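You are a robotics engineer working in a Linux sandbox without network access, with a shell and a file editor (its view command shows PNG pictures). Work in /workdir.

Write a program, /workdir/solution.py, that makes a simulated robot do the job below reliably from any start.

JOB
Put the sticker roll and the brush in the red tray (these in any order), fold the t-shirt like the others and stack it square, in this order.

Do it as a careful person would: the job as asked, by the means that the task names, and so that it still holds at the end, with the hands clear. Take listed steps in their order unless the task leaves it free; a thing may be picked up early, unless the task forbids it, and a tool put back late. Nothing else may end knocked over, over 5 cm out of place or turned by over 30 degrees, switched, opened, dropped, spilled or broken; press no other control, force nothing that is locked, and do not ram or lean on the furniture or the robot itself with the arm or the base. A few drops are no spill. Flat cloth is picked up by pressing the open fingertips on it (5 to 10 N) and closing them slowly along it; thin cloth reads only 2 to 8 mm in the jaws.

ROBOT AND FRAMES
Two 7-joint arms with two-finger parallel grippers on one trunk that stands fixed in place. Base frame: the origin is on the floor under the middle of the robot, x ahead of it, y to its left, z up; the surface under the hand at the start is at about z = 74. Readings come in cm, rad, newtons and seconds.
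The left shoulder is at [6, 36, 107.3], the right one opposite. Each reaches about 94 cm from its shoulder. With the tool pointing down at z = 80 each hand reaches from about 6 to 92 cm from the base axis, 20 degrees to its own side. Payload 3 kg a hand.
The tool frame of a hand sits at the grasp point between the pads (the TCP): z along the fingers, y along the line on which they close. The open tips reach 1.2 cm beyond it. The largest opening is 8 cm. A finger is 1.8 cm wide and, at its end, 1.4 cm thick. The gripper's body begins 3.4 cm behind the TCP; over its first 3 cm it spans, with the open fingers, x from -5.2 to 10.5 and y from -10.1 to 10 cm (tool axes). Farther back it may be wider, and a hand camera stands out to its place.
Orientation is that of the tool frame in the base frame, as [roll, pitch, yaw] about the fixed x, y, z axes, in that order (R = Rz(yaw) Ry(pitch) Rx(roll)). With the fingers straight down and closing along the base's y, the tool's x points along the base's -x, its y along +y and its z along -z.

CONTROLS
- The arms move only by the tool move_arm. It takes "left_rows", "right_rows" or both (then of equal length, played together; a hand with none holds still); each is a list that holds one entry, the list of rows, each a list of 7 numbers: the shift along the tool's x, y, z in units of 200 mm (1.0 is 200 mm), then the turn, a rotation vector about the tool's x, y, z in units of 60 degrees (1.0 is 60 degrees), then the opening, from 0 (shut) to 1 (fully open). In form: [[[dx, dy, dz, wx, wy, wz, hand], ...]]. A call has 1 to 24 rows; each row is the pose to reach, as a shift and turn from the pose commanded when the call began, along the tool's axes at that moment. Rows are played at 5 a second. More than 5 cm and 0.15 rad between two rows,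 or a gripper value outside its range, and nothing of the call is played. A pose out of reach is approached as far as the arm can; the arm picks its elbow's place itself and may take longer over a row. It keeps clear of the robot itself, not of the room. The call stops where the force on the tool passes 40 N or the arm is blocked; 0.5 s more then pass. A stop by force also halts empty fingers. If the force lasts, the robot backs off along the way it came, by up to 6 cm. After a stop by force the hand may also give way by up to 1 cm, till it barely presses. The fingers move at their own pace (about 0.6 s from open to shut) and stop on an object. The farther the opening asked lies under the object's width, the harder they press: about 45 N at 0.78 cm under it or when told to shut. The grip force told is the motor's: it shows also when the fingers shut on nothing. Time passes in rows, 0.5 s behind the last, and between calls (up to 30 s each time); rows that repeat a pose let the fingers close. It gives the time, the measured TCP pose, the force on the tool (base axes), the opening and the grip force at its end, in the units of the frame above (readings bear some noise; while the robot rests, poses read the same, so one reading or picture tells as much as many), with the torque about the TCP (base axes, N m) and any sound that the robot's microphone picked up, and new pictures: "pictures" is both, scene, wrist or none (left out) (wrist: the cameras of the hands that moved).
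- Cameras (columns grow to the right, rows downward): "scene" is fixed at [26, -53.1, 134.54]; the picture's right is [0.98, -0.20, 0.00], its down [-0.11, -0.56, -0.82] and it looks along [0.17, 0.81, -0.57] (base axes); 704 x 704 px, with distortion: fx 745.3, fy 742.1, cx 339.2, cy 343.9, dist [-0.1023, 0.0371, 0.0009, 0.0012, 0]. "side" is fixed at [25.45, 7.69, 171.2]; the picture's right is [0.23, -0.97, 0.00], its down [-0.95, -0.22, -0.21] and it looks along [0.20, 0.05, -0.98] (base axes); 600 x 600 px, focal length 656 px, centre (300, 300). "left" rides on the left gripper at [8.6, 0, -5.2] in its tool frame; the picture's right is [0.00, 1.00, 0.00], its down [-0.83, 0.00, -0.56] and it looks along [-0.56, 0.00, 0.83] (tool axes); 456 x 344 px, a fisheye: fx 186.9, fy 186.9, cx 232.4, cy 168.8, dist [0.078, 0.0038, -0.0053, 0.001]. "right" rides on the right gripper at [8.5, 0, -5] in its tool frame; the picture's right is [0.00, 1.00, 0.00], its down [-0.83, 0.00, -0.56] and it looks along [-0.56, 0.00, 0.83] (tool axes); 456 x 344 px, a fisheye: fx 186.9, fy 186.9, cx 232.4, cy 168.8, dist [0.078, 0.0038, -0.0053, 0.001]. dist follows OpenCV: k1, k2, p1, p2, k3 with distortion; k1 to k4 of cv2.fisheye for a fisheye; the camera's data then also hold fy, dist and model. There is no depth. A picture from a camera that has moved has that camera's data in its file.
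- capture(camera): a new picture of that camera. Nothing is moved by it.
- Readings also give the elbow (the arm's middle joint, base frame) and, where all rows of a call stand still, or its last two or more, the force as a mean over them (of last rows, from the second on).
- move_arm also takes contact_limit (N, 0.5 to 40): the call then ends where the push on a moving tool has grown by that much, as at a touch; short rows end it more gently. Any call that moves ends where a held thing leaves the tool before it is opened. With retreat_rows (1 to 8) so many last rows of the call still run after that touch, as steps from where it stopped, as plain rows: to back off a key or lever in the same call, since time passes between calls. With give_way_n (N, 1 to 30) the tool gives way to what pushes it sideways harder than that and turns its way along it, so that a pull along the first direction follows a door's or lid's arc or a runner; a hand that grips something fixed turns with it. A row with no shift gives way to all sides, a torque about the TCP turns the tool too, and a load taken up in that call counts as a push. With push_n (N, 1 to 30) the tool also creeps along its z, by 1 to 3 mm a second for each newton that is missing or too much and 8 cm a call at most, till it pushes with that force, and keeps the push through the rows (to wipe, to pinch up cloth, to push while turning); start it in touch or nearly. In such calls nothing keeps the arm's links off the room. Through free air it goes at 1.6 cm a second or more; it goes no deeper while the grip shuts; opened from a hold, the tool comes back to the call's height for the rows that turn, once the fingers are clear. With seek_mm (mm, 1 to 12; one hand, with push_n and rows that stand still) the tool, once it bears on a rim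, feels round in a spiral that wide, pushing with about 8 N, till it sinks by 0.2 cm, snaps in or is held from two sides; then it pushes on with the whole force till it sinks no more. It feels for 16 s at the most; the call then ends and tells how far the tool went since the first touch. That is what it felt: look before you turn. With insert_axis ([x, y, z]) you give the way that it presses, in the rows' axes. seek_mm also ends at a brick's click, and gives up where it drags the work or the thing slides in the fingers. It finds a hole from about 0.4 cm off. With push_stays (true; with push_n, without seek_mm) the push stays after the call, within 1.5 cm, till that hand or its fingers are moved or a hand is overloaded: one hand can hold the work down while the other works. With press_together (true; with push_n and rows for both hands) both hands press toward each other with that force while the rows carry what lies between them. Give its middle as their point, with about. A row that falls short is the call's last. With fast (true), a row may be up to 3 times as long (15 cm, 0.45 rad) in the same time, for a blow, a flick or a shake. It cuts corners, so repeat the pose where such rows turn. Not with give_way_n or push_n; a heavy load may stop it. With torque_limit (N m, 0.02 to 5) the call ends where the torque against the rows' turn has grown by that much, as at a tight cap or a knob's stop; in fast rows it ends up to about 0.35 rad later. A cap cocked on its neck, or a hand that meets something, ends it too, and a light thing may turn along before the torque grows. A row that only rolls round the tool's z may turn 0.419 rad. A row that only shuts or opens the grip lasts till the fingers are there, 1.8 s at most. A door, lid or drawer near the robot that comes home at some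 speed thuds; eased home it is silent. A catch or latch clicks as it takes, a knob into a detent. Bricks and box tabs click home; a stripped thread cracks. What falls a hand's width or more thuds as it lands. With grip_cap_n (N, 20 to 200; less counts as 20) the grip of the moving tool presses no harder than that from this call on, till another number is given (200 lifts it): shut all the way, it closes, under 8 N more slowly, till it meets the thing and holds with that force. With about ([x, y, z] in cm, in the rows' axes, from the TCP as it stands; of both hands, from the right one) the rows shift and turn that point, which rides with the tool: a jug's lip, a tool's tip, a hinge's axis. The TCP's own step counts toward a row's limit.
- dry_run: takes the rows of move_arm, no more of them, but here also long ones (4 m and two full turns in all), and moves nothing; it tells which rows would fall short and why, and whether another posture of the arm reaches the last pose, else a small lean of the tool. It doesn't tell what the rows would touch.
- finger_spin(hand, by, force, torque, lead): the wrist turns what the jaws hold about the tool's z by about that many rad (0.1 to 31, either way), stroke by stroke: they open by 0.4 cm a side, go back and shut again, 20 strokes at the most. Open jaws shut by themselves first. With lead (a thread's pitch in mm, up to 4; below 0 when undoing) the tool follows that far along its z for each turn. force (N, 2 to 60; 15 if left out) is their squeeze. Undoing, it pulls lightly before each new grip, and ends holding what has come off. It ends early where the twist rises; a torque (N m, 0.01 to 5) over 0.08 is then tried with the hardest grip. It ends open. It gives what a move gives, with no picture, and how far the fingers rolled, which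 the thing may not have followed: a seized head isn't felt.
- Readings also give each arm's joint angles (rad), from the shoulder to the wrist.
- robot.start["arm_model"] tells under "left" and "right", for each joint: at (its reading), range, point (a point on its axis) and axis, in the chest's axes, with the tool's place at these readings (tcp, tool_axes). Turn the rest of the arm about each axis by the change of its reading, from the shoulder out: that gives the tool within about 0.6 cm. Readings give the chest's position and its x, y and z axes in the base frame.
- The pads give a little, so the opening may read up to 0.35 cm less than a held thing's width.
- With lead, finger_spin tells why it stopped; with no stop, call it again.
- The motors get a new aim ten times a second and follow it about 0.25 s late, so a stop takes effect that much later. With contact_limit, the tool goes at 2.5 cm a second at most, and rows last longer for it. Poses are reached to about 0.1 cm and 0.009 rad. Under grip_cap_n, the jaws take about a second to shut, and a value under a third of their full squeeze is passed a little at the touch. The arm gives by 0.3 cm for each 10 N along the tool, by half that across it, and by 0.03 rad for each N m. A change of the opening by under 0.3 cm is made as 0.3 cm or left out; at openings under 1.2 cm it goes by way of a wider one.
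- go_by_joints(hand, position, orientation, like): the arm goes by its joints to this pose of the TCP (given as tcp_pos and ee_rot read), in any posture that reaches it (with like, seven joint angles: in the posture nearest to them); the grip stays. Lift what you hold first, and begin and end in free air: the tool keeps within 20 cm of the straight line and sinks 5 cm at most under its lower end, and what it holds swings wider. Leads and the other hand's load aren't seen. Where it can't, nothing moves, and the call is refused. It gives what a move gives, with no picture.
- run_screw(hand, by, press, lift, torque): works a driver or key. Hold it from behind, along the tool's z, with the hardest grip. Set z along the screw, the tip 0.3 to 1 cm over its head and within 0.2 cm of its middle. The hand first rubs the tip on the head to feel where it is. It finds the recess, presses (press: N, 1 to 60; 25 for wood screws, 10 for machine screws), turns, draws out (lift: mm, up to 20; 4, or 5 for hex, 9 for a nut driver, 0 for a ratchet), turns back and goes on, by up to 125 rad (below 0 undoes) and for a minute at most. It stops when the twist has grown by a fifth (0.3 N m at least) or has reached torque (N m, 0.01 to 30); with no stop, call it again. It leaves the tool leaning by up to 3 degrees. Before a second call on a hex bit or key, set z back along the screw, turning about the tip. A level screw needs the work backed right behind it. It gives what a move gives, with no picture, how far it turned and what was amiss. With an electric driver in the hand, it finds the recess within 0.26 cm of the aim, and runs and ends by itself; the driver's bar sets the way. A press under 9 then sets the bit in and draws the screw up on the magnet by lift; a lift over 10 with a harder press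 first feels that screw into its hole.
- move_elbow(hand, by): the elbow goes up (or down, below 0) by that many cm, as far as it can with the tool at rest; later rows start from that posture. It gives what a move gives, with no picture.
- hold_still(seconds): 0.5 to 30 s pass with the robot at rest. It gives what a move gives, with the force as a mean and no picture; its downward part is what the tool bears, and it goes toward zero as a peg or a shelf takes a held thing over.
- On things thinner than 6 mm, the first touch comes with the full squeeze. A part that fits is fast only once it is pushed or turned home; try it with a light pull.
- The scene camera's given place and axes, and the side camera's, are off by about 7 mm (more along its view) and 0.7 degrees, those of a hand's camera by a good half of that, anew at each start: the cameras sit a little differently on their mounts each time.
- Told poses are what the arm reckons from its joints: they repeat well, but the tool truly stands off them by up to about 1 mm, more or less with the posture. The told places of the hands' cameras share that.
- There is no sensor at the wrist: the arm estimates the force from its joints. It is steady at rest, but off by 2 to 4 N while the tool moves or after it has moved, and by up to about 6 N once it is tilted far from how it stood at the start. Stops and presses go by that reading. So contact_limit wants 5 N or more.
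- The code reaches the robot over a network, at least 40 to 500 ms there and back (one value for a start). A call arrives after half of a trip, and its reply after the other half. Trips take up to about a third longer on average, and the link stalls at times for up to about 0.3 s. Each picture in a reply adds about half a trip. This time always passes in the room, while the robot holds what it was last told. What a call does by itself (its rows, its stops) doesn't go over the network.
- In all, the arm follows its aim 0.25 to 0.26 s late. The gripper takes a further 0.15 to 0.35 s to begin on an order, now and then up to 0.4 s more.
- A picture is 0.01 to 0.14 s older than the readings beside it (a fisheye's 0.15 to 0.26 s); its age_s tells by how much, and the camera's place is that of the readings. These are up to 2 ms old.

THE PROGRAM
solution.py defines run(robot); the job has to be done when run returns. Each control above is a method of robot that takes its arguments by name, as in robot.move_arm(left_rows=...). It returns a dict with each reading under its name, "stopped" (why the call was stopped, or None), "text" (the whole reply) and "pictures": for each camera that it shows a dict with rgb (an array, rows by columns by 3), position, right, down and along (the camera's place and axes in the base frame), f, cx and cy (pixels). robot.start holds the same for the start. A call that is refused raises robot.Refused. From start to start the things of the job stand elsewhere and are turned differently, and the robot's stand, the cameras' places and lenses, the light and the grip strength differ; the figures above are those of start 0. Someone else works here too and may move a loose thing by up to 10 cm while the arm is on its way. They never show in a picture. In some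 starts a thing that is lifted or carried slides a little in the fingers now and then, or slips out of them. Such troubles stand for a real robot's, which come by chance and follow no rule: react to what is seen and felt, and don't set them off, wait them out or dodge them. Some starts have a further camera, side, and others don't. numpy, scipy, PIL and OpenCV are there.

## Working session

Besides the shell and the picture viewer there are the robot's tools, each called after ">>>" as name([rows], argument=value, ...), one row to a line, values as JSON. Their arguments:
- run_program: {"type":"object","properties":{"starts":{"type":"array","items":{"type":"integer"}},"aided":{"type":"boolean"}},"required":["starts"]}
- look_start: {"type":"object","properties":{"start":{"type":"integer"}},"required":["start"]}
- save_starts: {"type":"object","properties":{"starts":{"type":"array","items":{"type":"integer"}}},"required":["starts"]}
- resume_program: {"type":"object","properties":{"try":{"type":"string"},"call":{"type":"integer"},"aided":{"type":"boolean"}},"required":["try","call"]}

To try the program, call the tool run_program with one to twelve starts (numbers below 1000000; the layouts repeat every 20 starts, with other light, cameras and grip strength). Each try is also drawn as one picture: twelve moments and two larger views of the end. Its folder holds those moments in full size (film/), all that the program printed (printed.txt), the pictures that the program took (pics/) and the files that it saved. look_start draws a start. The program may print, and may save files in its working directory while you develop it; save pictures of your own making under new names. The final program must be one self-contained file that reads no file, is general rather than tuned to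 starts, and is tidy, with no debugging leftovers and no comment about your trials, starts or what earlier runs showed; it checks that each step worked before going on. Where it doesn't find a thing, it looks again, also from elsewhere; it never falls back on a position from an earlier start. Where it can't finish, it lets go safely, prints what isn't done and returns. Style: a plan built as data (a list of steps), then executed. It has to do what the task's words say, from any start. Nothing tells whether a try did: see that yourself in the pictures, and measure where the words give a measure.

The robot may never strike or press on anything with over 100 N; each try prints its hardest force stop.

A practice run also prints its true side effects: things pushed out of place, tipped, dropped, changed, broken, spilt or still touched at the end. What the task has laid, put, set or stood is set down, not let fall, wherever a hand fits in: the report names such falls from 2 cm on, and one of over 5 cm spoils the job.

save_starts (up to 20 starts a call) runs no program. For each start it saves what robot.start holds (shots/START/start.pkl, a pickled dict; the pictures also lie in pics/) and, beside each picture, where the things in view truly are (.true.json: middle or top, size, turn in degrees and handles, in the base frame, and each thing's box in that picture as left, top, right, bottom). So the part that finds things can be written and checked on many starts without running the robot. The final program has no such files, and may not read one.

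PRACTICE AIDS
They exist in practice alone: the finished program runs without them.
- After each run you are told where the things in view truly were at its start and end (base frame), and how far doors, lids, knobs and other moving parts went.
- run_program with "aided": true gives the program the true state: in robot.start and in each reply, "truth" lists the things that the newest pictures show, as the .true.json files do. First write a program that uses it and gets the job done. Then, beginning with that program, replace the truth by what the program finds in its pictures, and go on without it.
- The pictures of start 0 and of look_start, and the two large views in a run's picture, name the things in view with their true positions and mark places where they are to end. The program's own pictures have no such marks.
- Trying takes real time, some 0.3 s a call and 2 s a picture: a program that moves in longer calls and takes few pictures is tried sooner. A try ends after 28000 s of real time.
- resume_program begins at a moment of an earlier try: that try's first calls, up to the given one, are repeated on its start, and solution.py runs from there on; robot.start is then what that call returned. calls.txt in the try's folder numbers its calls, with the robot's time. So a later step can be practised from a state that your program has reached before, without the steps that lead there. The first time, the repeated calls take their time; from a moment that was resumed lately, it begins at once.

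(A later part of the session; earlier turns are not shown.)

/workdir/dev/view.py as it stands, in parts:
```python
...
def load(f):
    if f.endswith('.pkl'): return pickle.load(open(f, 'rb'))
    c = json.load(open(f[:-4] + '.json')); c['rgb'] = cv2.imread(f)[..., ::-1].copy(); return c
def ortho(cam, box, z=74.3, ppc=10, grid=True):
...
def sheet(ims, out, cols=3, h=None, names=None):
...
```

>>> run_program(starts=[80,81,97,89,82,83,92,87,90,85,93,86], aided=true)

```text
start 80: the program ran to its end; ended at 287 s after 131 calls; force stops 0; side effects: none; picture: runs/013_start80/film.png
truly, at the start (base frame, cm): sticker roll middle [52.0, 18.7, 75.5], turned 73.0 degrees; red tray top [38.0, 28.0, 74.4], turned 90.0 degrees; brush middle [54.4, 41.2, 75.2], turned -155.0 degrees; teal t-shirt middle [55.9, -8.0, 74.2], its own corners (two of the hem, then the upper outer ends) [[29.9, -26.2, 74.2], [29.9, 10.2, 74.3], [68.6, 19.5, 74.3], [68.6, -35.4, 74.3]], the middle of its top edge [78.3, -8.0, 74.2], 100% lying open; red tray middle [38.0, 28.0, 75.5], turned -90.0 degrees; folded teal t-shirt middle [42.7, -47.9, 77.1], turned -90.0 degrees
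truly, at the end (base frame, cm): sticker roll middle [38.1, 32.2, 75.9], turned 53.0 degrees; red tray top [38.0, 28.0, 74.4], turned 90.0 degrees; brush middle [37.9, 25.1, 75.6], turned 180.0 degrees; teal t-shirt middle [41.9, -47.8, 79.2], its own corners (two of the hem, then the upper outer ends) [[54.2, -34.1, 75.0], [56.1, -51.5, 78.5], [42.7, -40.6, 79.2], [43.5, -53.8, 79.1]], the middle of its top edge [53.5, -49.2, 79.6], 29% lying open; folded teal t-shirt middle [42.6, -47.9, 77.1], turned -90.0 degrees; red tray middle [38.0, 28.0, 75.5], turned -90.0 degrees; folded teal t-shirt middle [43.6, -47.6, 75.0], turned -92.0 degrees; box lid middle [86.0, 44.0, 84.2], turned -86.0 degrees
layout 0 {'FLIP': 'roll2', 'ROUTE': 'far'}
touch 75.2; touch 75.1; folded [34.8 -9. ] -2.5 [25.6 21.2]
pile [ 42.6 -47.9] -0.0 [23.  20.8]
folded [ 74.6 -10.7] 175.3 [24.4 22.3]
SHORT 223.1 None travel [('r', [75.0, -48.0, 100.0], [76.0, -48.0, 102.0]), ('l', [50.0, 21.0, 98.0], [50.0, 21.0, 98.0])]
folded [ 58.4 -48.5] 6.2 [24.4 22.6]
SHORT 235.8 None travel [('r', [75.0, -48.0, 100.0], [76.0, -48.0, 102.0]), ('l', [50.0, 21.0, 98.0], [50.0, 21.0, 98.0])]
folded [ 58.5 -48.1] 1.9 [24.5 22.7]
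over [1.9 2.1] [1.1 0.2] print [-6.8 -1.7] 10.9
over [1.5 2.2] [1.  0.1] print [-6.8 -1.1] 2.3
Done

start 81: the program ran to its end; ended at 251 s after 121 calls; force stops 0; side effects: none; picture: runs/013_start81/film.png
truly, at the start (base frame, cm): sticker roll middle [58.7, 4.5, 75.5], turned 97.0 degrees; red tray top [43.0, 13.0, 74.4], turned 90.0 degrees; brush middle [59.5, 21.5, 75.2], turned -55.0 degrees; teal t-shirt middle [60.9, -23.0, 74.2], its own corners (two of the hem, then the upper outer ends) [[34.9, -41.2, 74.2], [34.9, -4.8, 74.3], [73.6, 4.5, 74.3], [73.6, -50.4, 74.3]], the middle of its top edge [83.3, -23.0, 74.2], 100% lying open; box lid middle [91.0, 29.0, 84.2], turned -86.0 degrees; red tray middle [43.0, 13.0, 75.5], turned -90.0 degrees; shoe box middle [91.0, 29.0, 79.8], turned -86.0 degrees
truly, at the end (base frame, cm): sticker roll middle [43.0, 16.9, 75.9], turned 76.0 degrees; red tray top [43.0, 13.0, 74.4], turned 90.0 degrees; brush middle [42.9, 10.0, 75.6], turned 0.0 degrees; teal t-shirt middle [50.7, -52.8, 77.9], its own corners (two of the hem, then the upper outer ends) [[58.5, -35.6, 75.1], [62.1, -44.4, 75.5], [52.4, -54.9, 78.2], [53.2, -49.5, 74.9]], the middle of its top edge [60.0, -62.8, 78.3], 34% lying open; red tray middle [43.0, 13.0, 75.5], turned -90.0 degrees; folded teal t-shirt middle [48.6, -61.2, 77.1], turned -97.0 degrees; folded teal t-shirt middle [49.6, -61.6, 75.0], turned -100.0 degrees; box lid middle [91.0, 29.0, 84.2], turned -86.0 degrees
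layout 1 {'FLIP': 'roll2', 'ROUTE': 'side', 'STROKE': 0.3}
touch 75.2; touch 75.2; folded [ 40.4 -15.2] -0.6 [24.4 21. ]
pile [ 48.7 -61.2] -7.5 [23.2 20.8]
folded [ 77.  -15.6] 172.9 [25.  20.3]
folded [ 40.3 -33.3] -10.5 [24.8 20.6]
over [ 1.1 16.2] [-0.6 -0.5] print [-4.5  1.7] -14.4
over [ 1.1 15.7] [-0.6 -0.5] print [-4.8  1.7] -10.6
Done

start 97: the program ran to its end; ended at 279 s after 115 calls; force stops 0; side effects: none; picture: runs/013_start97/film.png
truly, at the start (base frame, cm): sticker roll middle [60.1, 15.4, 75.5], turned 63.0 degrees; red tray top [43.0, 23.0, 74.4], turned 90.0 degrees; brush middle [62.5, 25.3, 75.2], turned 26.0 degrees; teal t-shirt middle [60.9, -13.0, 74.2], its own corners (two of the hem, then the upper outer ends) [[34.9, -31.2, 74.2], [34.9, 5.2, 74.3], [73.6, 14.5, 74.3], [73.6, -40.4, 74.3]], the middle of its top edge [83.3, -13.0, 74.2], 100% lying open; red tray middle [43.0, 23.0, 75.5], turned -90.0 degrees; box lid middle [91.0, 39.0, 84.2], turned -86.0 degrees; shoe box middle [91.0, 39.0, 79.8], turned -86.0 degrees
truly, at the end (base frame, cm): sticker roll middle [43.2, 20.5, 75.9], turned 43.0 degrees; red tray top [43.0, 23.0, 74.4], turned 90.0 degrees; brush middle [43.0, 26.1, 75.6], turned 1.0 degrees; teal t-shirt middle [56.6, -55.5, 79.3], its own corners (two of the hem, then the upper outer ends) [[64.2, -44.2, 78.7], [69.9, -54.2, 79.5], [58.1, -50.9, 79.2], [61.0, -56.9, 78.8]], the middle of its top edge [67.3, -51.1, 78.9], 28% lying open; red tray middle [43.0, 23.0, 75.5], turned -90.0 degrees; folded teal t-shirt middle [57.9, -54.9, 75.0], turned -68.0 degrees
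layout 17 {'FLIP': 'roll2', 'ROUTE': 'far', 'ROLL': 10, 'BACK': -8, 'STROKE': -0.2, 'LIFT': 9}
touch 75.2; touch 75.2; folded [ 42.7 -12.7] -0.6 [25. 21.]
pile [ 57.2 -55.8] 24.1 [23.3 20.9]
folded [ 83.1 -13.5] 179.9 [24.7 20.9]
SHORT 237.4 None travel [('r', [79.0, -44.0, 97.0], [79.0, -43.0, 102.0]), ('l', [50.0, 21.0, 98.0], [50.0, 21.0, 98.0])]
folded [ 72.1 -49.9] 27.9 [24.2 21.2]
over [1.7 1.7] [ 0.7 -0.2] print [-5.1 -0.6] 1.9
Done

start 89: the program ran to its end; ended at 308 s after 144 calls; force stops 0; side effects: none; picture: runs/013_start89/film.png
truly, at the start (base frame, cm): sticker roll middle [36.0, 33.6, 75.5], turned 97.0 degrees; red tray top [33.0, 18.0, 74.4], turned 90.0 degrees; brush middle [55.9, 21.9, 75.2], turned 162.0 degrees; teal t-shirt middle [50.9, -18.0, 74.2], its own corners (two of the hem, then the upper outer ends) [[24.9, -36.2, 74.2], [24.9, 0.2, 74.3], [63.6, 9.5, 74.3], [63.6, -45.4, 74.3]], the middle of its top edge [73.3, -18.0, 74.2], 100% lying open; red tray middle [33.0, 18.0, 75.5], turned -90.0 degrees; box lid middle [81.0, 34.0, 84.2], turned -86.0 degrees; shoe box middle [81.0, 34.0, 79.8], turned -86.0 degrees
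truly, at the end (base frame, cm): sticker roll middle [33.2, 21.3, 75.9], turned 75.0 degrees; red tray top [33.0, 18.0, 74.4], turned 90.0 degrees; brush middle [33.2, 15.2, 75.6], turned -180.0 degrees; teal t-shirt middle [37.5, -57.2, 79.4], its own corners (two of the hem, then the upper outer ends) [[50.1, -49.0, 78.3], [43.7, -58.6, 78.3], [40.8, -56.4, 79.8], [40.7, -60.1, 79.7]], the middle of its top edge [48.9, -60.9, 78.8], 28% lying open; red tray middle [33.0, 18.0, 75.5], turned -90.0 degrees; folded teal t-shirt middle [37.9, -58.0, 77.1], turned -82.0 degrees; folded teal t-shirt middle [39.1, -56.9, 75.0], turned -84.0 degrees; box lid middle [81.0, 34.0, 84.2], turned -86.0 degrees; shoe box middle [81.0, 34.0, 79.8], turned -86.0 degrees
layout 9 {'FLIP': 'roll2', 'ROUTE': 'side', 'ROLL': 16, 'DEPTH': 2.6}
touch 75.2; touch 75.4; folded [ 37.4 -18. ] 12.2 [25.1 21.2]
SHORT 179.9 None reach [('l', [37.0, -10.0, 80.0], [37.0, -10.0, 76.0]), ('r', [40.0, -26.0, 79.0], [40.0, -26.0, 76.0])]
Could not turn it face up: the left hand does not reach [ 37. -10.  76.]
SHORT 181.1 None give_up [('l', [37.0, -10.0, 88.0], [37.0, -10.0, 91.0])]
folded [ 37.3 -18. ] 12.1 [25.2 21.2]
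pile [ 38. -58.] 7.6 [23.2 20.9]
folded [ 70.1 -10.2] 193.9 [25.  21.2]
folded [ 24.2 -29.5] -7.7 [24.4 21.5]
folded [ 23.5 -30.3] -4.9 [24.5 21.6]
over [1.6 2.9] [-0.4  1.3] print [-4. -1.] -1.8
over [1.6 2.9] [-0.2  1. ] print [-4.4 -0.6] -3.0
Done

start 82: the program ran to its end; ended at 264 s after 117 calls; force stops 0; side effects: none; picture: runs/013_start82/film.png
truly, at the start (base frame, cm): sticker roll middle [59.9, 9.0, 75.5], turned 88.0 degrees; red tray top [43.0, 13.0, 74.4], turned 90.0 degrees; brush middle [64.0, 18.9, 75.2], turned 26.0 degrees; teal t-shirt middle [60.9, -23.0, 74.2], its own corners (two of the hem, then the upper outer ends) [[34.9, -41.2, 74.2], [34.9, -4.8, 74.3], [73.6, 4.5, 74.3], [73.6, -50.5, 74.3]], the middle of its top edge [83.3, -23.0, 74.2], 100% lying open; red tray middle [43.0, 13.0, 75.5], turned -90.0 degrees; box lid middle [91.0, 29.0, 84.2], turned -86.0 degrees
truly, at the end (base frame, cm): sticker roll middle [43.1, 17.1, 75.9], turned 69.0 degrees; red tray top [43.0, 13.0, 74.4], turned 90.0 degrees; brush middle [42.9, 10.0, 75.6], turned -1.0 degrees; teal t-shirt middle [51.3, -65.9, 79.2], its own corners (two of the hem, then the upper outer ends) [[65.3, -67.1, 78.8], [64.4, -72.9, 79.6], [51.9, -59.3, 79.5], [50.1, -73.9, 79.1]], the middle of its top edge [62.1, -67.3, 79.4], 28% lying open; red tray middle [43.0, 13.0, 75.5], turned -90.0 degrees; folded teal t-shirt middle [51.8, -65.7, 77.1], turned -97.0 degrees; folded teal t-shirt middle [52.8, -66.0, 75.0], turned -100.0 degrees; box lid middle [91.0, 29.0, 84.2], turned -86.0 degrees
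layout 2 {'FLIP': 'roll1', 'ROUTE': 'far', 'STROKE': 0.3, 'SLANT': 0}
touch 75.2; touch 75.1; folded [ 40.  -14.1] -1.6 [25.3 21.2]
pile [ 51.8 -65.7] -6.7 [23.2 20.8]
folded [ 76.1 -15.2] 173.8 [22.8 20. ]
SHORT 217.5 None travel [('r', [73.0, -65.0, 100.0], [73.0, -64.0, 102.0]), ('l', [50.0, 21.0, 98.0], [50.0, 21.0, 98.0])]
folded [ 68.5 -66.8] -9.8 [22.2 20.6]
over [2.4 0.2] [-0.2  0.2] print [-5.6  1.2] -0.6
over [2.2 0.1] [-0.   0.6] print [-6.1  1. ] -1.9
Done

start 83: the program ran to its end; ended at 270 s after 131 calls; force stops 0; side effects: none; picture: runs/013_start83/film.png
truly, at the start (base frame, cm): sticker roll middle [58.1, 15.0, 75.5], turned 82.0 degrees; red tray top [43.0, 18.0, 74.4], turned 90.0 degrees; brush middle [74.8, 15.4, 75.2], turned -83.0 degrees; teal t-shirt middle [60.9, -18.0, 74.2], its own corners (two of the hem, then the upper outer ends) [[34.9, -36.2, 74.2], [34.9, 0.2, 74.3], [73.6, 9.5, 74.3], [73.6, -45.4, 74.3]], the middle of its top edge [83.3, -18.0, 74.2], 100% lying open; red tray middle [43.0, 18.0, 75.5], turned -90.0 degrees; folded teal t-shirt middle [46.4, -50.5, 77.1], turned -92.0 degrees; folded teal t-shirt middle [47.3, -50.4, 75.0], turned -94.0 degrees
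truly, at the end (base frame, cm): sticker roll middle [42.7, 21.8, 75.9], turned 61.0 degrees; red tray top [43.0, 18.0, 74.4], turned 90.0 degrees; brush middle [43.1, 14.8, 75.6], turned 180.0 degrees; teal t-shirt middle [46.5, -50.0, 79.5], its own corners (two of the hem, then the upper outer ends) [[56.2, -39.3, 75.1], [51.7, -50.3, 78.3], [49.9, -45.6, 79.8], [47.0, -56.0, 79.8]], the middle of its top edge [58.1, -53.5, 78.6], 24% lying open; red tray middle [43.0, 18.0, 75.5], turned -90.0 degrees; folded teal t-shirt middle [46.4, -50.5, 77.1], turned -92.0 degrees; folded teal t-shirt middle [47.3, -50.4, 75.0], turned -94.0 degrees; box lid middle [91.0, 34.0, 84.2], turned -86.0 degrees
layout 3 {'FLIP': 'roll1', 'ROUTE': 'side', 'SLANT': 0, 'LIFT': 9}
SHORT 22.0 None travel [('l', [73.0, 17.0, 93.0], [76.0, 16.0, 94.0])]
touch 75.2; touch 75.2; folded [ 39.8 -15.6] -1.7 [24.4 21.5]
pile [ 46.3 -50.8] 0.0 [23.2 20.7]
folded [ 72.  -16.6] 182.7 [19.6 20. ]
folded [ 37.5 -23.6] -9.9 [21.1 20. ]
folded [ 35.8 -25.3] -1.3 [21.2 20. ]
over [0.9 3. ] [-0.6  0.5] print [-2.9 -0.9] 0.1
over [1. 3.] [-0.7  0. ] print [-3.3 -0.3] -1.6
Done

start 92: the program ran to its end; ended at 137 s after 70 calls; force stops 0; side effects: none; picture: runs/013_start92/film.png
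truly, at the start (base frame, cm): sticker roll middle [51.1, 10.7, 75.5], turned 172.0 degrees; red tray top [33.0, 13.0, 74.4], turned 90.0 degrees; brush middle [46.0, 20.5, 75.2], turned -118.0 degrees; teal t-shirt middle [50.9, -23.0, 74.2], its own corners (two of the hem, then the upper outer ends) [[24.9, -41.2, 74.2], [24.9, -4.8, 74.3], [63.6, 4.5, 74.3], [63.6, -50.4, 74.3]], the middle of its top edge [73.3, -23.0, 74.2], 100% lying open; red tray middle [33.0, 13.0, 75.5], turned -90.0 degrees; box lid middle [81.0, 29.0, 84.2], turned -86.0 degrees; shoe box middle [81.0, 29.0, 79.8], turned -86.0 degrees
truly, at the end (base frame, cm): sticker roll middle [33.0, 17.2, 75.9], turned 152.0 degrees; red tray top [33.0, 13.0, 74.4], turned 90.0 degrees; brush middle [33.2, 9.8, 75.6], turned 0.0 degrees; teal t-shirt middle [49.0, -20.6, 74.6], its own corners (two of the hem, then the upper outer ends) [[23.4, -34.4, 74.2], [25.5, -10.8, 76.7], [59.4, -16.3, 76.1], [62.7, -43.2, 74.1]], the middle of its top edge [69.5, -20.6, 74.2], 72% lying open; folded teal t-shirt middle [41.9, -63.8, 77.1], turned -89.0 degrees; folded teal t-shirt middle [42.7, -63.3, 75.0], turned -91.0 degrees
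layout 12 {'FLIP': 'roll1', 'ROUTE': 'far', 'ROLL': 10, 'DEPTH': 2.6, 'STROKE': -0.2, 'LIFT': 13}
touch 75.2; touch 75.3; SHORT 119.0 None reach [('l', [26.0, -33.0, 78.0], [26.0, -33.0, 76.0]), ('r', [59.0, -41.0, 77.0], [59.0, -41.0, 76.0])]
Could not fold the right side in: the left hand does not reach [ 26. -33.  76.]
SHORT 133.8 None reach [('l', [26.0, -33.0, 77.0], [26.0, -33.0, 76.0]), ('r', [59.0, -41.0, 77.0], [59.0, -41.0, 76.0])]
Could not fold the right side in: the left hand does not reach [ 26. -33.  76.]
Not done: fold the right side in; bring the hem within reach; fold the shirt in half; turn it face up; slide it up to the pile; stack the shirt; square it on the pile; side view; clear the hands

start 87: the program ran to its end; ended at 283 s after 128 calls; force stops 0; side effects: none; picture: runs/013_start87/film.png
truly, at the start (base frame, cm): sticker roll middle [60.4, 18.7, 75.5], turned -51.0 degrees; red tray top [38.0, 23.0, 74.4], turned 90.0 degrees; brush middle [65.0, 30.4, 75.2], turned 111.0 degrees; teal t-shirt middle [55.9, -13.0, 74.2], its own corners (two of the hem, then the upper outer ends) [[29.9, -31.2, 74.2], [29.9, 5.2, 74.3], [68.6, 14.5, 74.3], [68.6, -40.4, 74.3]], the middle of its top edge [78.3, -13.0, 74.2], 100% lying open; red tray middle [38.0, 23.0, 75.5], turned -90.0 degrees
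truly, at the end (base frame, cm): sticker roll middle [38.0, 20.6, 75.9], turned -71.0 degrees; red tray top [38.0, 23.0, 74.4], turned 90.0 degrees; brush middle [38.3, 26.3, 75.6], turned -180.0 degrees; teal t-shirt middle [48.5, -49.2, 78.1], its own corners (two of the hem, then the upper outer ends) [[38.8, -29.7, 76.0], [53.5, -32.2, 74.6], [49.9, -49.9, 79.3], [53.7, -44.9, 79.7]], the middle of its top edge [60.6, -53.1, 78.3], 35% lying open; red tray middle [38.0, 23.0, 75.5], turned -90.0 degrees; folded teal t-shirt middle [52.3, -56.0, 77.1], turned -64.0 degrees; folded teal t-shirt middle [53.0, -55.2, 75.0], turned -66.0 degrees; box lid middle [86.0, 39.0, 84.2], turned -86.0 degrees
layout 7 {'FLIP': 'roll1', 'ROUTE': 'side', 'ROLL': 10, 'SWEEP': 3.5, 'STROKE': -0.2, 'LIFT': 13}
touch 75.2; touch 75.2; SHORT 147.9 None carry_cloth [('l', [29.0, -5.0, 103.0], [29.0, -5.0, 103.0]), ('r', [30.0, -22.0, 100.0], [29.0, -21.0, 103.0])]
folded [ 36.1 -11.9] -5.5 [25.6 19.5]
pile [ 52.4 -56.1] 26.6 [23.3 20.8]
folded [ 75.8 -14.9] 185.0 [17.5 19.7]
folded [ 35.3 -38.3] 37.6 [22.8 19.3]
folded [ 31.8 -39.4] 31.0 [23.3 19.3]
over [ 1.  16.5] [-0.3 -0.6] print [-6.4  2. ] 3.5
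over [ 0.9 16.5] [-0.4 -0.5] print [-6.7  2. ] 2.2
Done

start 90: the program crashed; ended at 292 s after 138 calls; force stops 0; side effects: merch tray was pushed out of place; picture: runs/013_start90/film.png
truly, at the start (base frame, cm): sticker roll middle [42.2, 23.0, 75.5], turned 29.0 degrees; red tray top [48.8, 38.5, 74.4], turned 79.0 degrees; brush middle [63.7, 34.6, 75.2], turned 157.0 degrees; teal t-shirt middle [60.9, -8.0, 74.2], its own corners (two of the hem, then the upper outer ends) [[34.9, -26.2, 74.2], [34.9, 10.2, 74.3], [73.6, 19.5, 74.3], [73.6, -35.4, 74.3]], the middle of its top edge [83.3, -8.0, 74.2], 100% lying open; red tray middle [48.8, 38.5, 75.5], turned -101.0 degrees; box lid middle [91.0, 44.0, 84.2], turned -86.0 degrees
truly, at the end (base frame, cm): sticker roll middle [54.3, 49.5, 75.9], turned 6.0 degrees; red tray top [53.1, 46.7, 74.4], turned 69.0 degrees; brush middle [52.0, 43.7, 75.6], turned 159.0 degrees; teal t-shirt middle [59.2, -49.6, 79.2], its own corners (two of the hem, then the upper outer ends) [[56.6, -38.4, 78.2], [61.6, -36.8, 77.9], [54.3, -56.5, 78.9], [67.0, -50.9, 79.4]], the middle of its top edge [66.7, -61.4, 75.9], 28% lying open; folded teal t-shirt middle [56.8, -49.9, 77.1], turned -90.0 degrees; folded teal t-shirt middle [57.9, -49.6, 75.0], turned -92.0 degrees; red tray middle [53.1, 46.7, 75.5], turned -111.0 degrees; magazine file middle [89.0, -74.0, 89.5], turned -90.0 degrees
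layout 10 {'FLIP': 'open2', 'ROUTE': 'far', 'SWEEP': 3.5}
touch 75.2; touch 79.4; touch 76.6; Could not put the sticker roll in the tray: there is no room to set the roll down
touch 76.6; touch 75.2; SHORT 120.5 None travel [('l', [38.0, 9.0, 92.0], [38.0, 8.0, 80.0]), ('r', [70.0, 16.0, 91.0], [70.0, 16.0, 80.0])]
folded [40.1 -9.1] 0.2 [24.7 21.4]
pile [ 56.9 -50. ] 0.8 [23.2 20.8]
folded [62.7 -9.1] 178.8 [32.6 18.9]
SHORT 252.7 None travel [('r', [81.0, -48.0, 97.0], [78.0, -47.0, 102.0]), ('l', [50.0, 21.0, 98.0], [50.0, 21.0, 98.0])]
folded [ 82.5 -33.9] -54.2 [20.9 30.9]
SHORT 267.7 None travel [('r', [79.0, -49.0, 97.0], [78.0, -48.0, 102.0]), ('l', [50.0, 21.0, 98.0], [50.0, 21.0, 98.0])]
folded [ 73.2 -47.6] -5.6 [21.3 32.4]
Traceback (most recent call last):
  File "solution.py", line 1078, in run
    step.action(job, *step.arguments)
    ~~~~~~~~~~~^^^^^^^^^^^^^^^^^^^^^^
  File "solution.py", line 1020, in square_up
    offset, skew = see_stack(job)
                   ~~~~~~~~~^^^^^
  File "solution.py", line 1012, in see_stack
    skew = nearest(chest.angle - pile.angle, 0)
                   ^^^^^^^^^^^
AttributeError: 'NoneType' object has no attribute 'angle'

start 85: the program ran to its end; ended at 114 s after 58 calls; force stops 1, the hardest at 40 N; side effects: none; picture: runs/013_start85/film.png
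truly, at the start (base frame, cm): sticker roll middle [65.5, 8.5, 75.5], turned -83.0 degrees; red tray top [38.0, 13.0, 74.4], turned 90.0 degrees; brush middle [53.2, 7.6, 75.2], turned 74.0 degrees; teal t-shirt middle [55.9, -23.0, 74.2], its own corners (two of the hem, then the upper outer ends) [[29.9, -41.2, 74.2], [29.9, -4.8, 74.3], [68.6, 4.5, 74.3], [68.6, -50.4, 74.3]], the middle of its top edge [78.3, -23.0, 74.2], 100% lying open; red tray middle [38.0, 13.0, 75.5], turned -90.0 degrees; box lid middle [86.0, 29.0, 84.2], turned -86.0 degrees; shoe box middle [86.0, 29.0, 79.8], turned -86.0 degrees; folded teal t-shirt middle [47.8, -64.8, 77.1], turned -84.0 degrees; folded teal t-shirt middle [49.1, -63.8, 75.0], turned -86.0 degrees
truly, at the end (base frame, cm): sticker roll middle [37.8, 10.4, 75.9], turned -105.0 degrees; red tray top [38.0, 13.2, 74.4], turned 90.0 degrees; brush middle [37.5, 15.9, 75.6], turned 180.0 degrees; teal t-shirt middle [55.2, -18.1, 74.4], its own corners (two of the hem, then the upper outer ends) [[29.1, -33.0, 74.2], [30.0, -10.8, 75.8], [69.7, -17.2, 75.8], [67.6, -42.6, 74.2]], the middle of its top edge [77.4, -15.2, 74.2], 80% lying open; red tray middle [38.0, 13.2, 75.5], turned -90.0 degrees
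layout 5 {'FLIP': 'open2', 'ROUTE': 'side', 'SLANT': 25}
touch 75.3; touch 75.3; SHORT 105.9 stopped in row 5 (left hand): the force on the tool passed its limit at 40 N (the readings are from after the stop); the commanded pose is now the measured one let_go [('l', [32.0, -6.0, 77.0], [32.0, -12.0, 85.0]), ('r', [66.0, -14.0, 77.0], [63.0, -20.0, 85.0])]
Could not fold the left side in: the arm was stopped (stopped in row 5 (left hand): the force on the tool passed its limit at 40 N (the readings are from after the stop); the commanded pose is now the measured one)
SHORT 111.3 stopped in row 8 (left hand): the arm was blocked (forearm on something outside); the commanded pose is now the measured one travel [('r', [62.0, -19.0, 102.0], [60.0, -23.0, 110.0]), ('l', [42.0, 9.0, 95.0], [50.0, 21.0, 98.0])]
Could not fold the left side in: the arm was stopped (stopped in row 8 (left hand): the arm was blocked (forearm on something outside); the commanded pose is now the measured one)
Not done: fold the left side in; fold the right side in; bring the hem within reach; fold the shirt in half; turn it face up; slide it up to the pile; stack the shirt; square it on the pile; side view; clear the hands

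start 93: the program ran to its end; ended at 217 s after 103 calls; force stops 0; side effects: none; picture: runs/013_start93/film.png
truly, at the start (base frame, cm): sticker roll middle [49.3, 17.8, 75.5], turned 119.0 degrees; red tray top [33.0, 23.0, 74.4], turned 90.0 degrees; brush middle [49.6, 35.6, 75.2], turned 87.0 degrees; teal t-shirt middle [50.9, -13.0, 74.2], its own corners (two of the hem, then the upper outer ends) [[24.9, -31.2, 74.2], [24.9, 5.2, 74.3], [63.6, 14.5, 74.3], [63.6, -40.4, 74.3]], the middle of its top edge [73.3, -13.0, 74.2], 100% lying open; red tray middle [33.0, 23.0, 75.5], turned -90.0 degrees; box lid middle [81.0, 39.0, 84.2], turned -86.0 degrees; shoe box middle [81.0, 39.0, 79.8], turned -86.0 degrees
truly, at the end (base frame, cm): sticker roll middle [33.1, 25.5, 75.9], turned 98.0 degrees; red tray top [33.0, 23.0, 74.4], turned 90.0 degrees; brush middle [33.0, 19.8, 75.6], turned -180.0 degrees; teal t-shirt middle [48.9, -12.7, 74.8], its own corners (two of the hem, then the upper outer ends) [[24.7, -23.4, 75.4], [25.9, -7.6, 75.7], [59.0, -16.3, 75.8], [58.4, -8.1, 75.1]], the middle of its top edge [71.0, -11.3, 74.2], 51% lying open; red tray middle [33.0, 23.0, 75.5], turned -90.0 degrees
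layout 13 {'FLIP': 'open2', 'ROUTE': 'far', 'DEPTH': 2.2, 'LIFT': 8}
touch 75.2; touch 75.5; Could not fold the left side in: the cloth has slipped out of the fingers
SHORT 198.9 None travel [('r', [54.0, -9.0, 96.0], [55.0, -17.0, 110.0]), ('l', [33.0, -9.0, 93.0], [50.0, 21.0, 98.0])]
SHORT 204.0 None travel [('l', [34.0, -8.0, 93.0], [38.0, 6.0, 95.0]), ('r', [53.0, -11.0, 96.0], [40.0, -32.0, 95.0])]
SHORT 207.2 None travel [('l', [34.0, -8.0, 93.0], [35.0, -6.0, 81.0]), ('r', [53.0, -11.0, 96.0], [36.0, -21.0, 81.0])]
SHORT 209.4 None reach [('l', [34.0, -8.0, 91.0], [35.0, -6.0, 76.0]), ('r', [53.0, -12.0, 96.0], [36.0, -21.0, 76.0])]
Could not fold the shirt in half: the left hand does not reach [35. -6. 76.]
SHORT 212.7 None travel [('l', [34.0, -8.0, 91.0], [38.0, 6.0, 95.0]), ('r', [52.0, -12.0, 96.0], [40.0, -32.0, 95.0])]
SHORT 215.0 stopped in row 2 (left hand): the arm was blocked (arm near the other arm); the commanded pose is now the measured one travel [('l', [34.0, -8.0, 91.0], [35.0, -6.0, 81.0]), ('r', [52.0, -12.0, 96.0], [36.0, -21.0, 81.0])]
Could not fold the shirt in half: the arm was stopped (stopped in row 2 (left hand): the arm was blocked (arm near the other arm); the commanded pose is now the measured one)
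Not done: fold the shirt in half; turn it face up; slide it up to the pile; stack the shirt; square it on the pile; side view; clear the hands

start 86: the program crashed; ended at 245 s after 119 calls; force stops 0; side effects: none; picture: runs/013_start86/film.png
truly, at the start (base frame, cm): sticker roll middle [53.6, 15.4, 75.5], turned 80.0 degrees; red tray top [38.0, 28.0, 74.4], turned 90.0 degrees; brush middle [62.7, 35.1, 75.2], turned -139.0 degrees; teal t-shirt middle [55.9, -8.0, 74.2], its own corners (two of the hem, then the upper outer ends) [[29.9, -26.2, 74.2], [29.9, 10.2, 74.3], [68.6, 19.5, 74.3], [68.6, -35.5, 74.3]], the middle of its top edge [78.3, -8.0, 74.2], 100% lying open; red tray middle [38.0, 28.0, 75.5], turned -90.0 degrees; box lid middle [86.0, 44.0, 84.2], turned -86.0 degrees
truly, at the end (base frame, cm): sticker roll middle [38.1, 32.0, 75.9], turned 60.0 degrees; red tray top [38.0, 28.0, 74.4], turned 90.0 degrees; brush middle [37.9, 24.8, 75.6], turned 180.0 degrees; teal t-shirt middle [44.5, -43.6, 79.3], its own corners (two of the hem, then the upper outer ends) [[58.5, -36.1, 78.1], [52.0, -43.0, 80.6], [42.2, -35.9, 78.7], [38.5, -50.1, 79.8]], the middle of its top edge [31.5, -40.3, 76.1], 30% lying open; folded teal t-shirt middle [44.1, -44.3, 77.1], turned -89.0 degrees; red tray middle [38.0, 28.0, 75.5], turned -90.0 degrees; box lid middle [86.0, 44.0, 84.2], turned -86.0 degrees
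layout 6 {'FLIP': 'open2', 'ROUTE': 'side', 'STROKE': 0.6, 'LIFT': 8}
touch 75.3; touch 75.2; folded [35.4 -8.2] 1.5 [25.  20.8]
pile [ 44.  -44.2] 0.0 [23. 21.]
folded [58.3 -8.3] 179.7 [31.6 19.3]
folded [ 27.6 -21.7] 11.2 [31.2 19.3]
folded [ 28.5 -19.6] 2.4 [30.9 19.3]
Traceback (most recent call last):
  File "solution.py", line 1078, in run
    step.action(job, *step.arguments)
    ~~~~~~~~~~~^^^^^^^^^^^^^^^^^^^^^^
  File "solution.py", line 1020, in square_up
    offset, skew = see_stack(job)
                   ~~~~~~~~~^^^^^
  File "solution.py", line 1012, in see_stack
    skew = nearest(chest.angle - pile.angle, 0)
                   ^^^^^^^^^^^
AttributeError: 'NoneType' object has no attribute 'angle'
```

```bash
cd /workdir; python3 dev/show.py 013:80,81,82,83,86,87,89,97 1 190 bring_within_reach#0:29,turn_over#-1:17,line_up#0:17,line_up#-1:17,see_stack#0:18,see_stack#-1:18,side_view:raw
```

```text
(no output)
```

View /workdir/v/a.jpg

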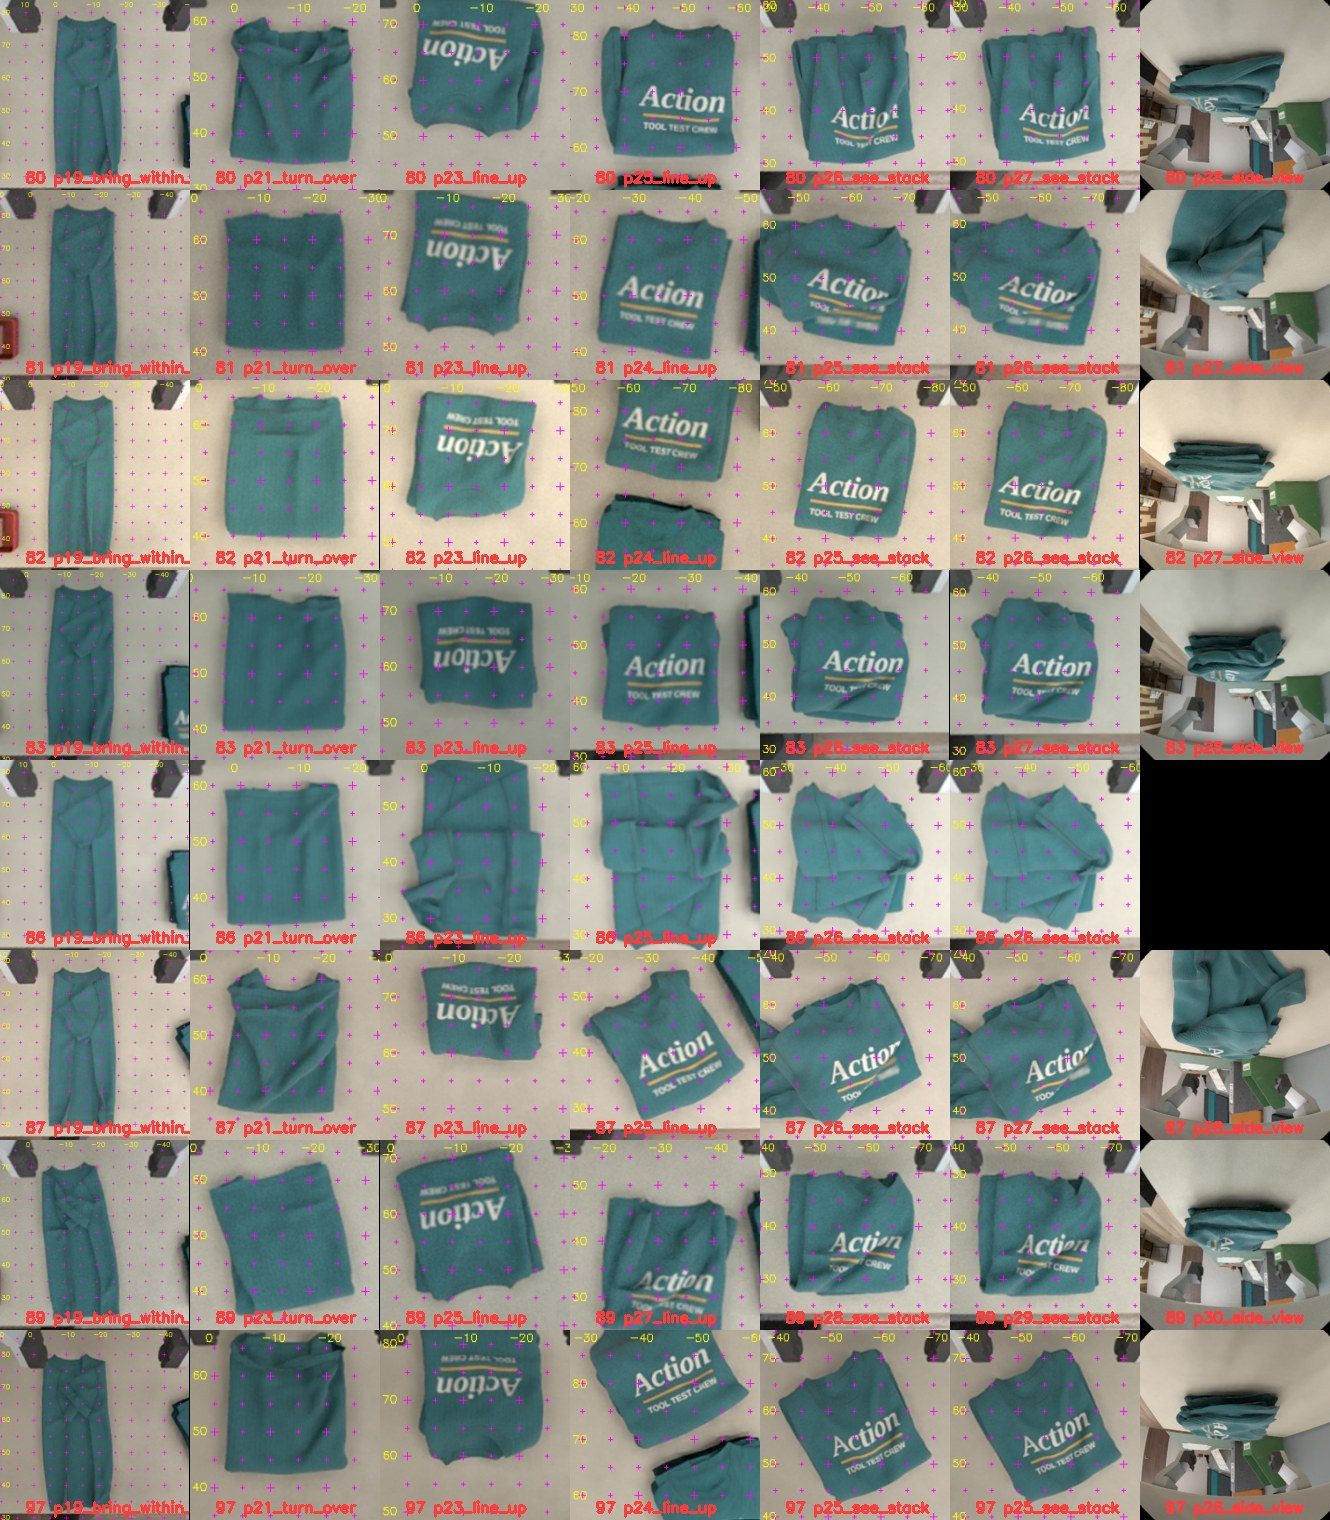

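```bash
cd /workdir; cat > dev/log.py <<'E'
import sys,pickle,glob,numpy as np
run,hands,t0,t1=sys.argv[1],sys.argv[2],float(sys.argv[3]),float(sys.argv[4])
for n,r in pickle.load(open('/workdir/runs/%s/log.pickle'%run,'rb')):
    if t0<=r['time_s']<=t1:
        o='%-11s %5.1f'%(n,r['time_s'])
        for h in [h for h in ('left','right') if h[0] in hands]:
            o+=' | %s y%d w%.1f F%s e%s'%(np.round(r[h+'_tcp_pos'],1).tolist(),np.degrees(r[h+'_ee_rot'][2])%360-180,r[h+'_gripper_width'],np.round(r[h+'_contact_force']).astype(int).tolist(),np.round(r[h+'_elbow']).astype(int).tolist())
            if 'j' in hands: o+=str(np.round(r[h+'_joint angles'],1).tolist())
        print(o.replace(', ',','),(r['stopped'] or '')[11:60])
E
python3 dev/log.py 013_start90 l 40 112; python3 - <<'E'
import sys; sys.path.insert(0,'/workdir/dev')
from view import *
ims=[];names=[]
for f in sorted(glob.glob('/workdir/runs/013_start90/p*.pkl'))[11:23]:
    c=load(f); T={o['name']:o for o in c['truth'] if 'centre' in o}
    print(os.path.basename(f),[(k[:5],np.round(T[k]['centre'],1).tolist(),round(T[k]['yaw'])) for k in ('red tray','brush','sticker roll') if k in T])
    ims.append(ortho(c,(32,68,18,60),z=76,ppc=6)); names.append(os.path.basename(f)[:-4])
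sheet(ims,'/workdir/v/a.jpg',6,None,names)
E
```

```text
set_down     41.5 | [48.3,35.5,76.4] y-10 w4.5 F[0,-1,0] e[25,36,134] 
set_down     42.7 | [48.2,35.6,82.2] y-11 w4.5 F[-1,-1,0] e[20,36,137] 
travel       45.0 | [53.9,38.6,93.5] y0 w8.0 F[1,0,-1] e[22,37,136] 
travel       46.8 | [53.4,35.2,93.5] y0 w8.0 F[0,0,0] e[22,36,136] 
travel       48.7 | [54.0,38.6,93.5] y0 w8.0 F[1,1,0] e[22,37,136] 
travel       51.3 | [47.2,23.0,93.5] y0 w8.0 F[1,0,-1] e[18,34,138] 
travel       55.1 | [42.3,22.9,84.2] y-40 w8.0 F[0,0,0] e[15,33,139] 
reach        56.7 | [42.3,23.0,79.4] y-40 w8.0 F[-1,0,1] e[20,33,136] 
pick_up      59.1 | [42.3,23.0,76.0] y-39 w8.0 F[0,1,0] e[24,31,134] 
pick_up      61.8 | [42.3,23.0,76.0] y-39 w5.0 F[0,1,0] e[24,31,134] 
reach        64.5 | [49.4,41.0,80.7] y-71 w5.0 F[-1,-2,9] e[22,40,136] 
set_down     65.6 | [49.4,41.1,80.6] y-70 w5.0 F[1,1,4] e[22,40,136] row 2 (left hand): the force on the tool changed 
set_down     66.5 | [49.3,41.0,80.6] y-70 w5.0 F[0,2,6] e[22,40,136] 
reach        68.7 | [42.1,22.9,80.0] y-40 w5.0 F[0,1,0] e[20,33,137] 
set_down     70.8 | [42.4,23.0,77.8] y-39 w5.0 F[-1,0,0] e[22,32,135] row 7 (left hand): the force on the tool changed 
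set_down     71.7 | [42.2,23.0,80.3] y-40 w5.0 F[1,0,0] e[19,33,137] 
give_up      73.8 | [42.2,22.9,77.8] y-40 w5.0 F[0,0,2] e[22,32,135] row 7 (left hand): the force on the tool changed 
give_up      75.8 | [42.2,22.9,77.8] y-39 w7.0 F[0,0,1] e[22,32,135] 
give_up      77.1 | [42.2,22.9,91.2] y-39 w7.0 F[1,1,0] e[7,34,140] 
give_up      78.0 | [42.1,22.9,91.2] y-40 w7.0 F[1,0,0] e[7,34,140] 
travel       80.8 | [54.0,38.6,93.5] y0 w8.0 F[0,0,-1] e[22,38,136] 
travel       83.1 | [58.3,46.7,93.5] y0 w8.0 F[1,0,-1] e[26,40,133] 
travel       86.1 | [47.5,22.9,93.6] y0 w8.0 F[1,0,-1] e[18,34,138] 
travel       89.9 | [43.0,22.5,84.2] y-40 w8.0 F[0,0,0] e[16,33,138] 
reach        91.3 | [42.9,22.5,79.4] y-40 w8.0 F[0,0,1] e[21,33,136] 
pick_up      93.8 | [43.0,22.6,76.0] y-39 w8.0 F[0,1,1] e[24,32,134] 
pick_up      97.3 | [43.0,22.6,76.0] y-39 w5.0 F[0,1,1] e[24,32,134] 
reach       100.8 | [54.3,49.6,80.4] y-65 w5.0 F[0,0,0] e[24,44,133] 
set_down    104.3 | [54.3,49.5,76.4] y-66 w5.0 F[0,-1,1] e[26,45,131] row 14 (left hand): the force on the tool changed
set_down    106.6 | [54.2,49.5,76.5] y-66 w6.3 F[-1,-1,2] e[26,45,131] 
set_down    107.8 | [54.2,49.6,82.2] y-65 w6.3 F[0,1,0] e[23,43,134] 
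travel      111.5 | [58.3,46.7,93.5] y0 w8.0 F[0,1,0] e[25,41,133] 
p12_locate.pkl [('red t', [48.8, 38.5, 75.5], -101), ('brush', [48.3, 35.5, 75.6], 169), ('stick', [42.2, 23.0, 75.5], 29)]
p13_locate.pkl [('red t', [48.8, 38.5, 75.5], -101), ('brush', [48.3, 35.5, 75.6], 169), ('stick', [42.2, 23.0, 75.5], 29)]
p14_pick_up.pkl [('red t', [48.8, 38.5, 75.5], -101), ('brush', [48.3, 35.5, 75.6], 169), ('stick', [42.2, 23.0, 75.5], 29)]
p15_locate.pkl [('red t', [53.1, 46.7, 75.5], -111), ('brush', [52.0, 43.7, 75.6], 159), ('stick', [42.9, 22.6, 75.5], 32)]
p16_locate.pkl [('red t', [53.1, 46.7, 75.5], -111), ('brush', [52.0, 43.7, 75.6], 159), ('stick', [42.9, 22.6, 75.5], 32)]
p17_locate.pkl [('red t', [53.1, 46.7, 75.5], -111), ('brush', [52.0, 43.7, 75.6], 159), ('stick', [42.9, 22.6, 75.5], 32)]
p18_pick_up.pkl [('red t', [53.1, 46.7, 75.5], -111), ('brush', [52.0, 43.7, 75.6], 159), ('stick', [42.9, 22.6, 75.5], 32)]
p19_locate.pkl [('red t', [53.1, 46.7, 75.5], -111), ('brush', [52.0, 43.7, 75.6], 159), ('stick', [54.3, 49.5, 75.9], 6)]
p20_locate.pkl [('red t', [53.1, 46.7, 75.5], -111), ('brush', [52.0, 43.7, 75.6], 159), ('stick', [54.3, 49.5, 75.9], 6)]
p21_fold_side.pkl [('red t', [53.1, 46.7, 75.5], -111), ('brush', [52.0, 43.7, 75.6], 159), ('stick', [54.3, 49.5, 75.9], 6)]
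p22_fold_side.pkl [('red t', [53.1, 46.7, 75.5], -111), ('brush', [52.0, 43.7, 75.6], 159), ('stick', [54.3, 49.5, 75.9], 6)]
p23_bring_within_reach.pkl [('red t', [53.1, 46.7, 75.5], -111), ('brush', [52.0, 43.7, 75.6], 159), ('stick', [54.3, 49.5, 75.9], 6)]
```

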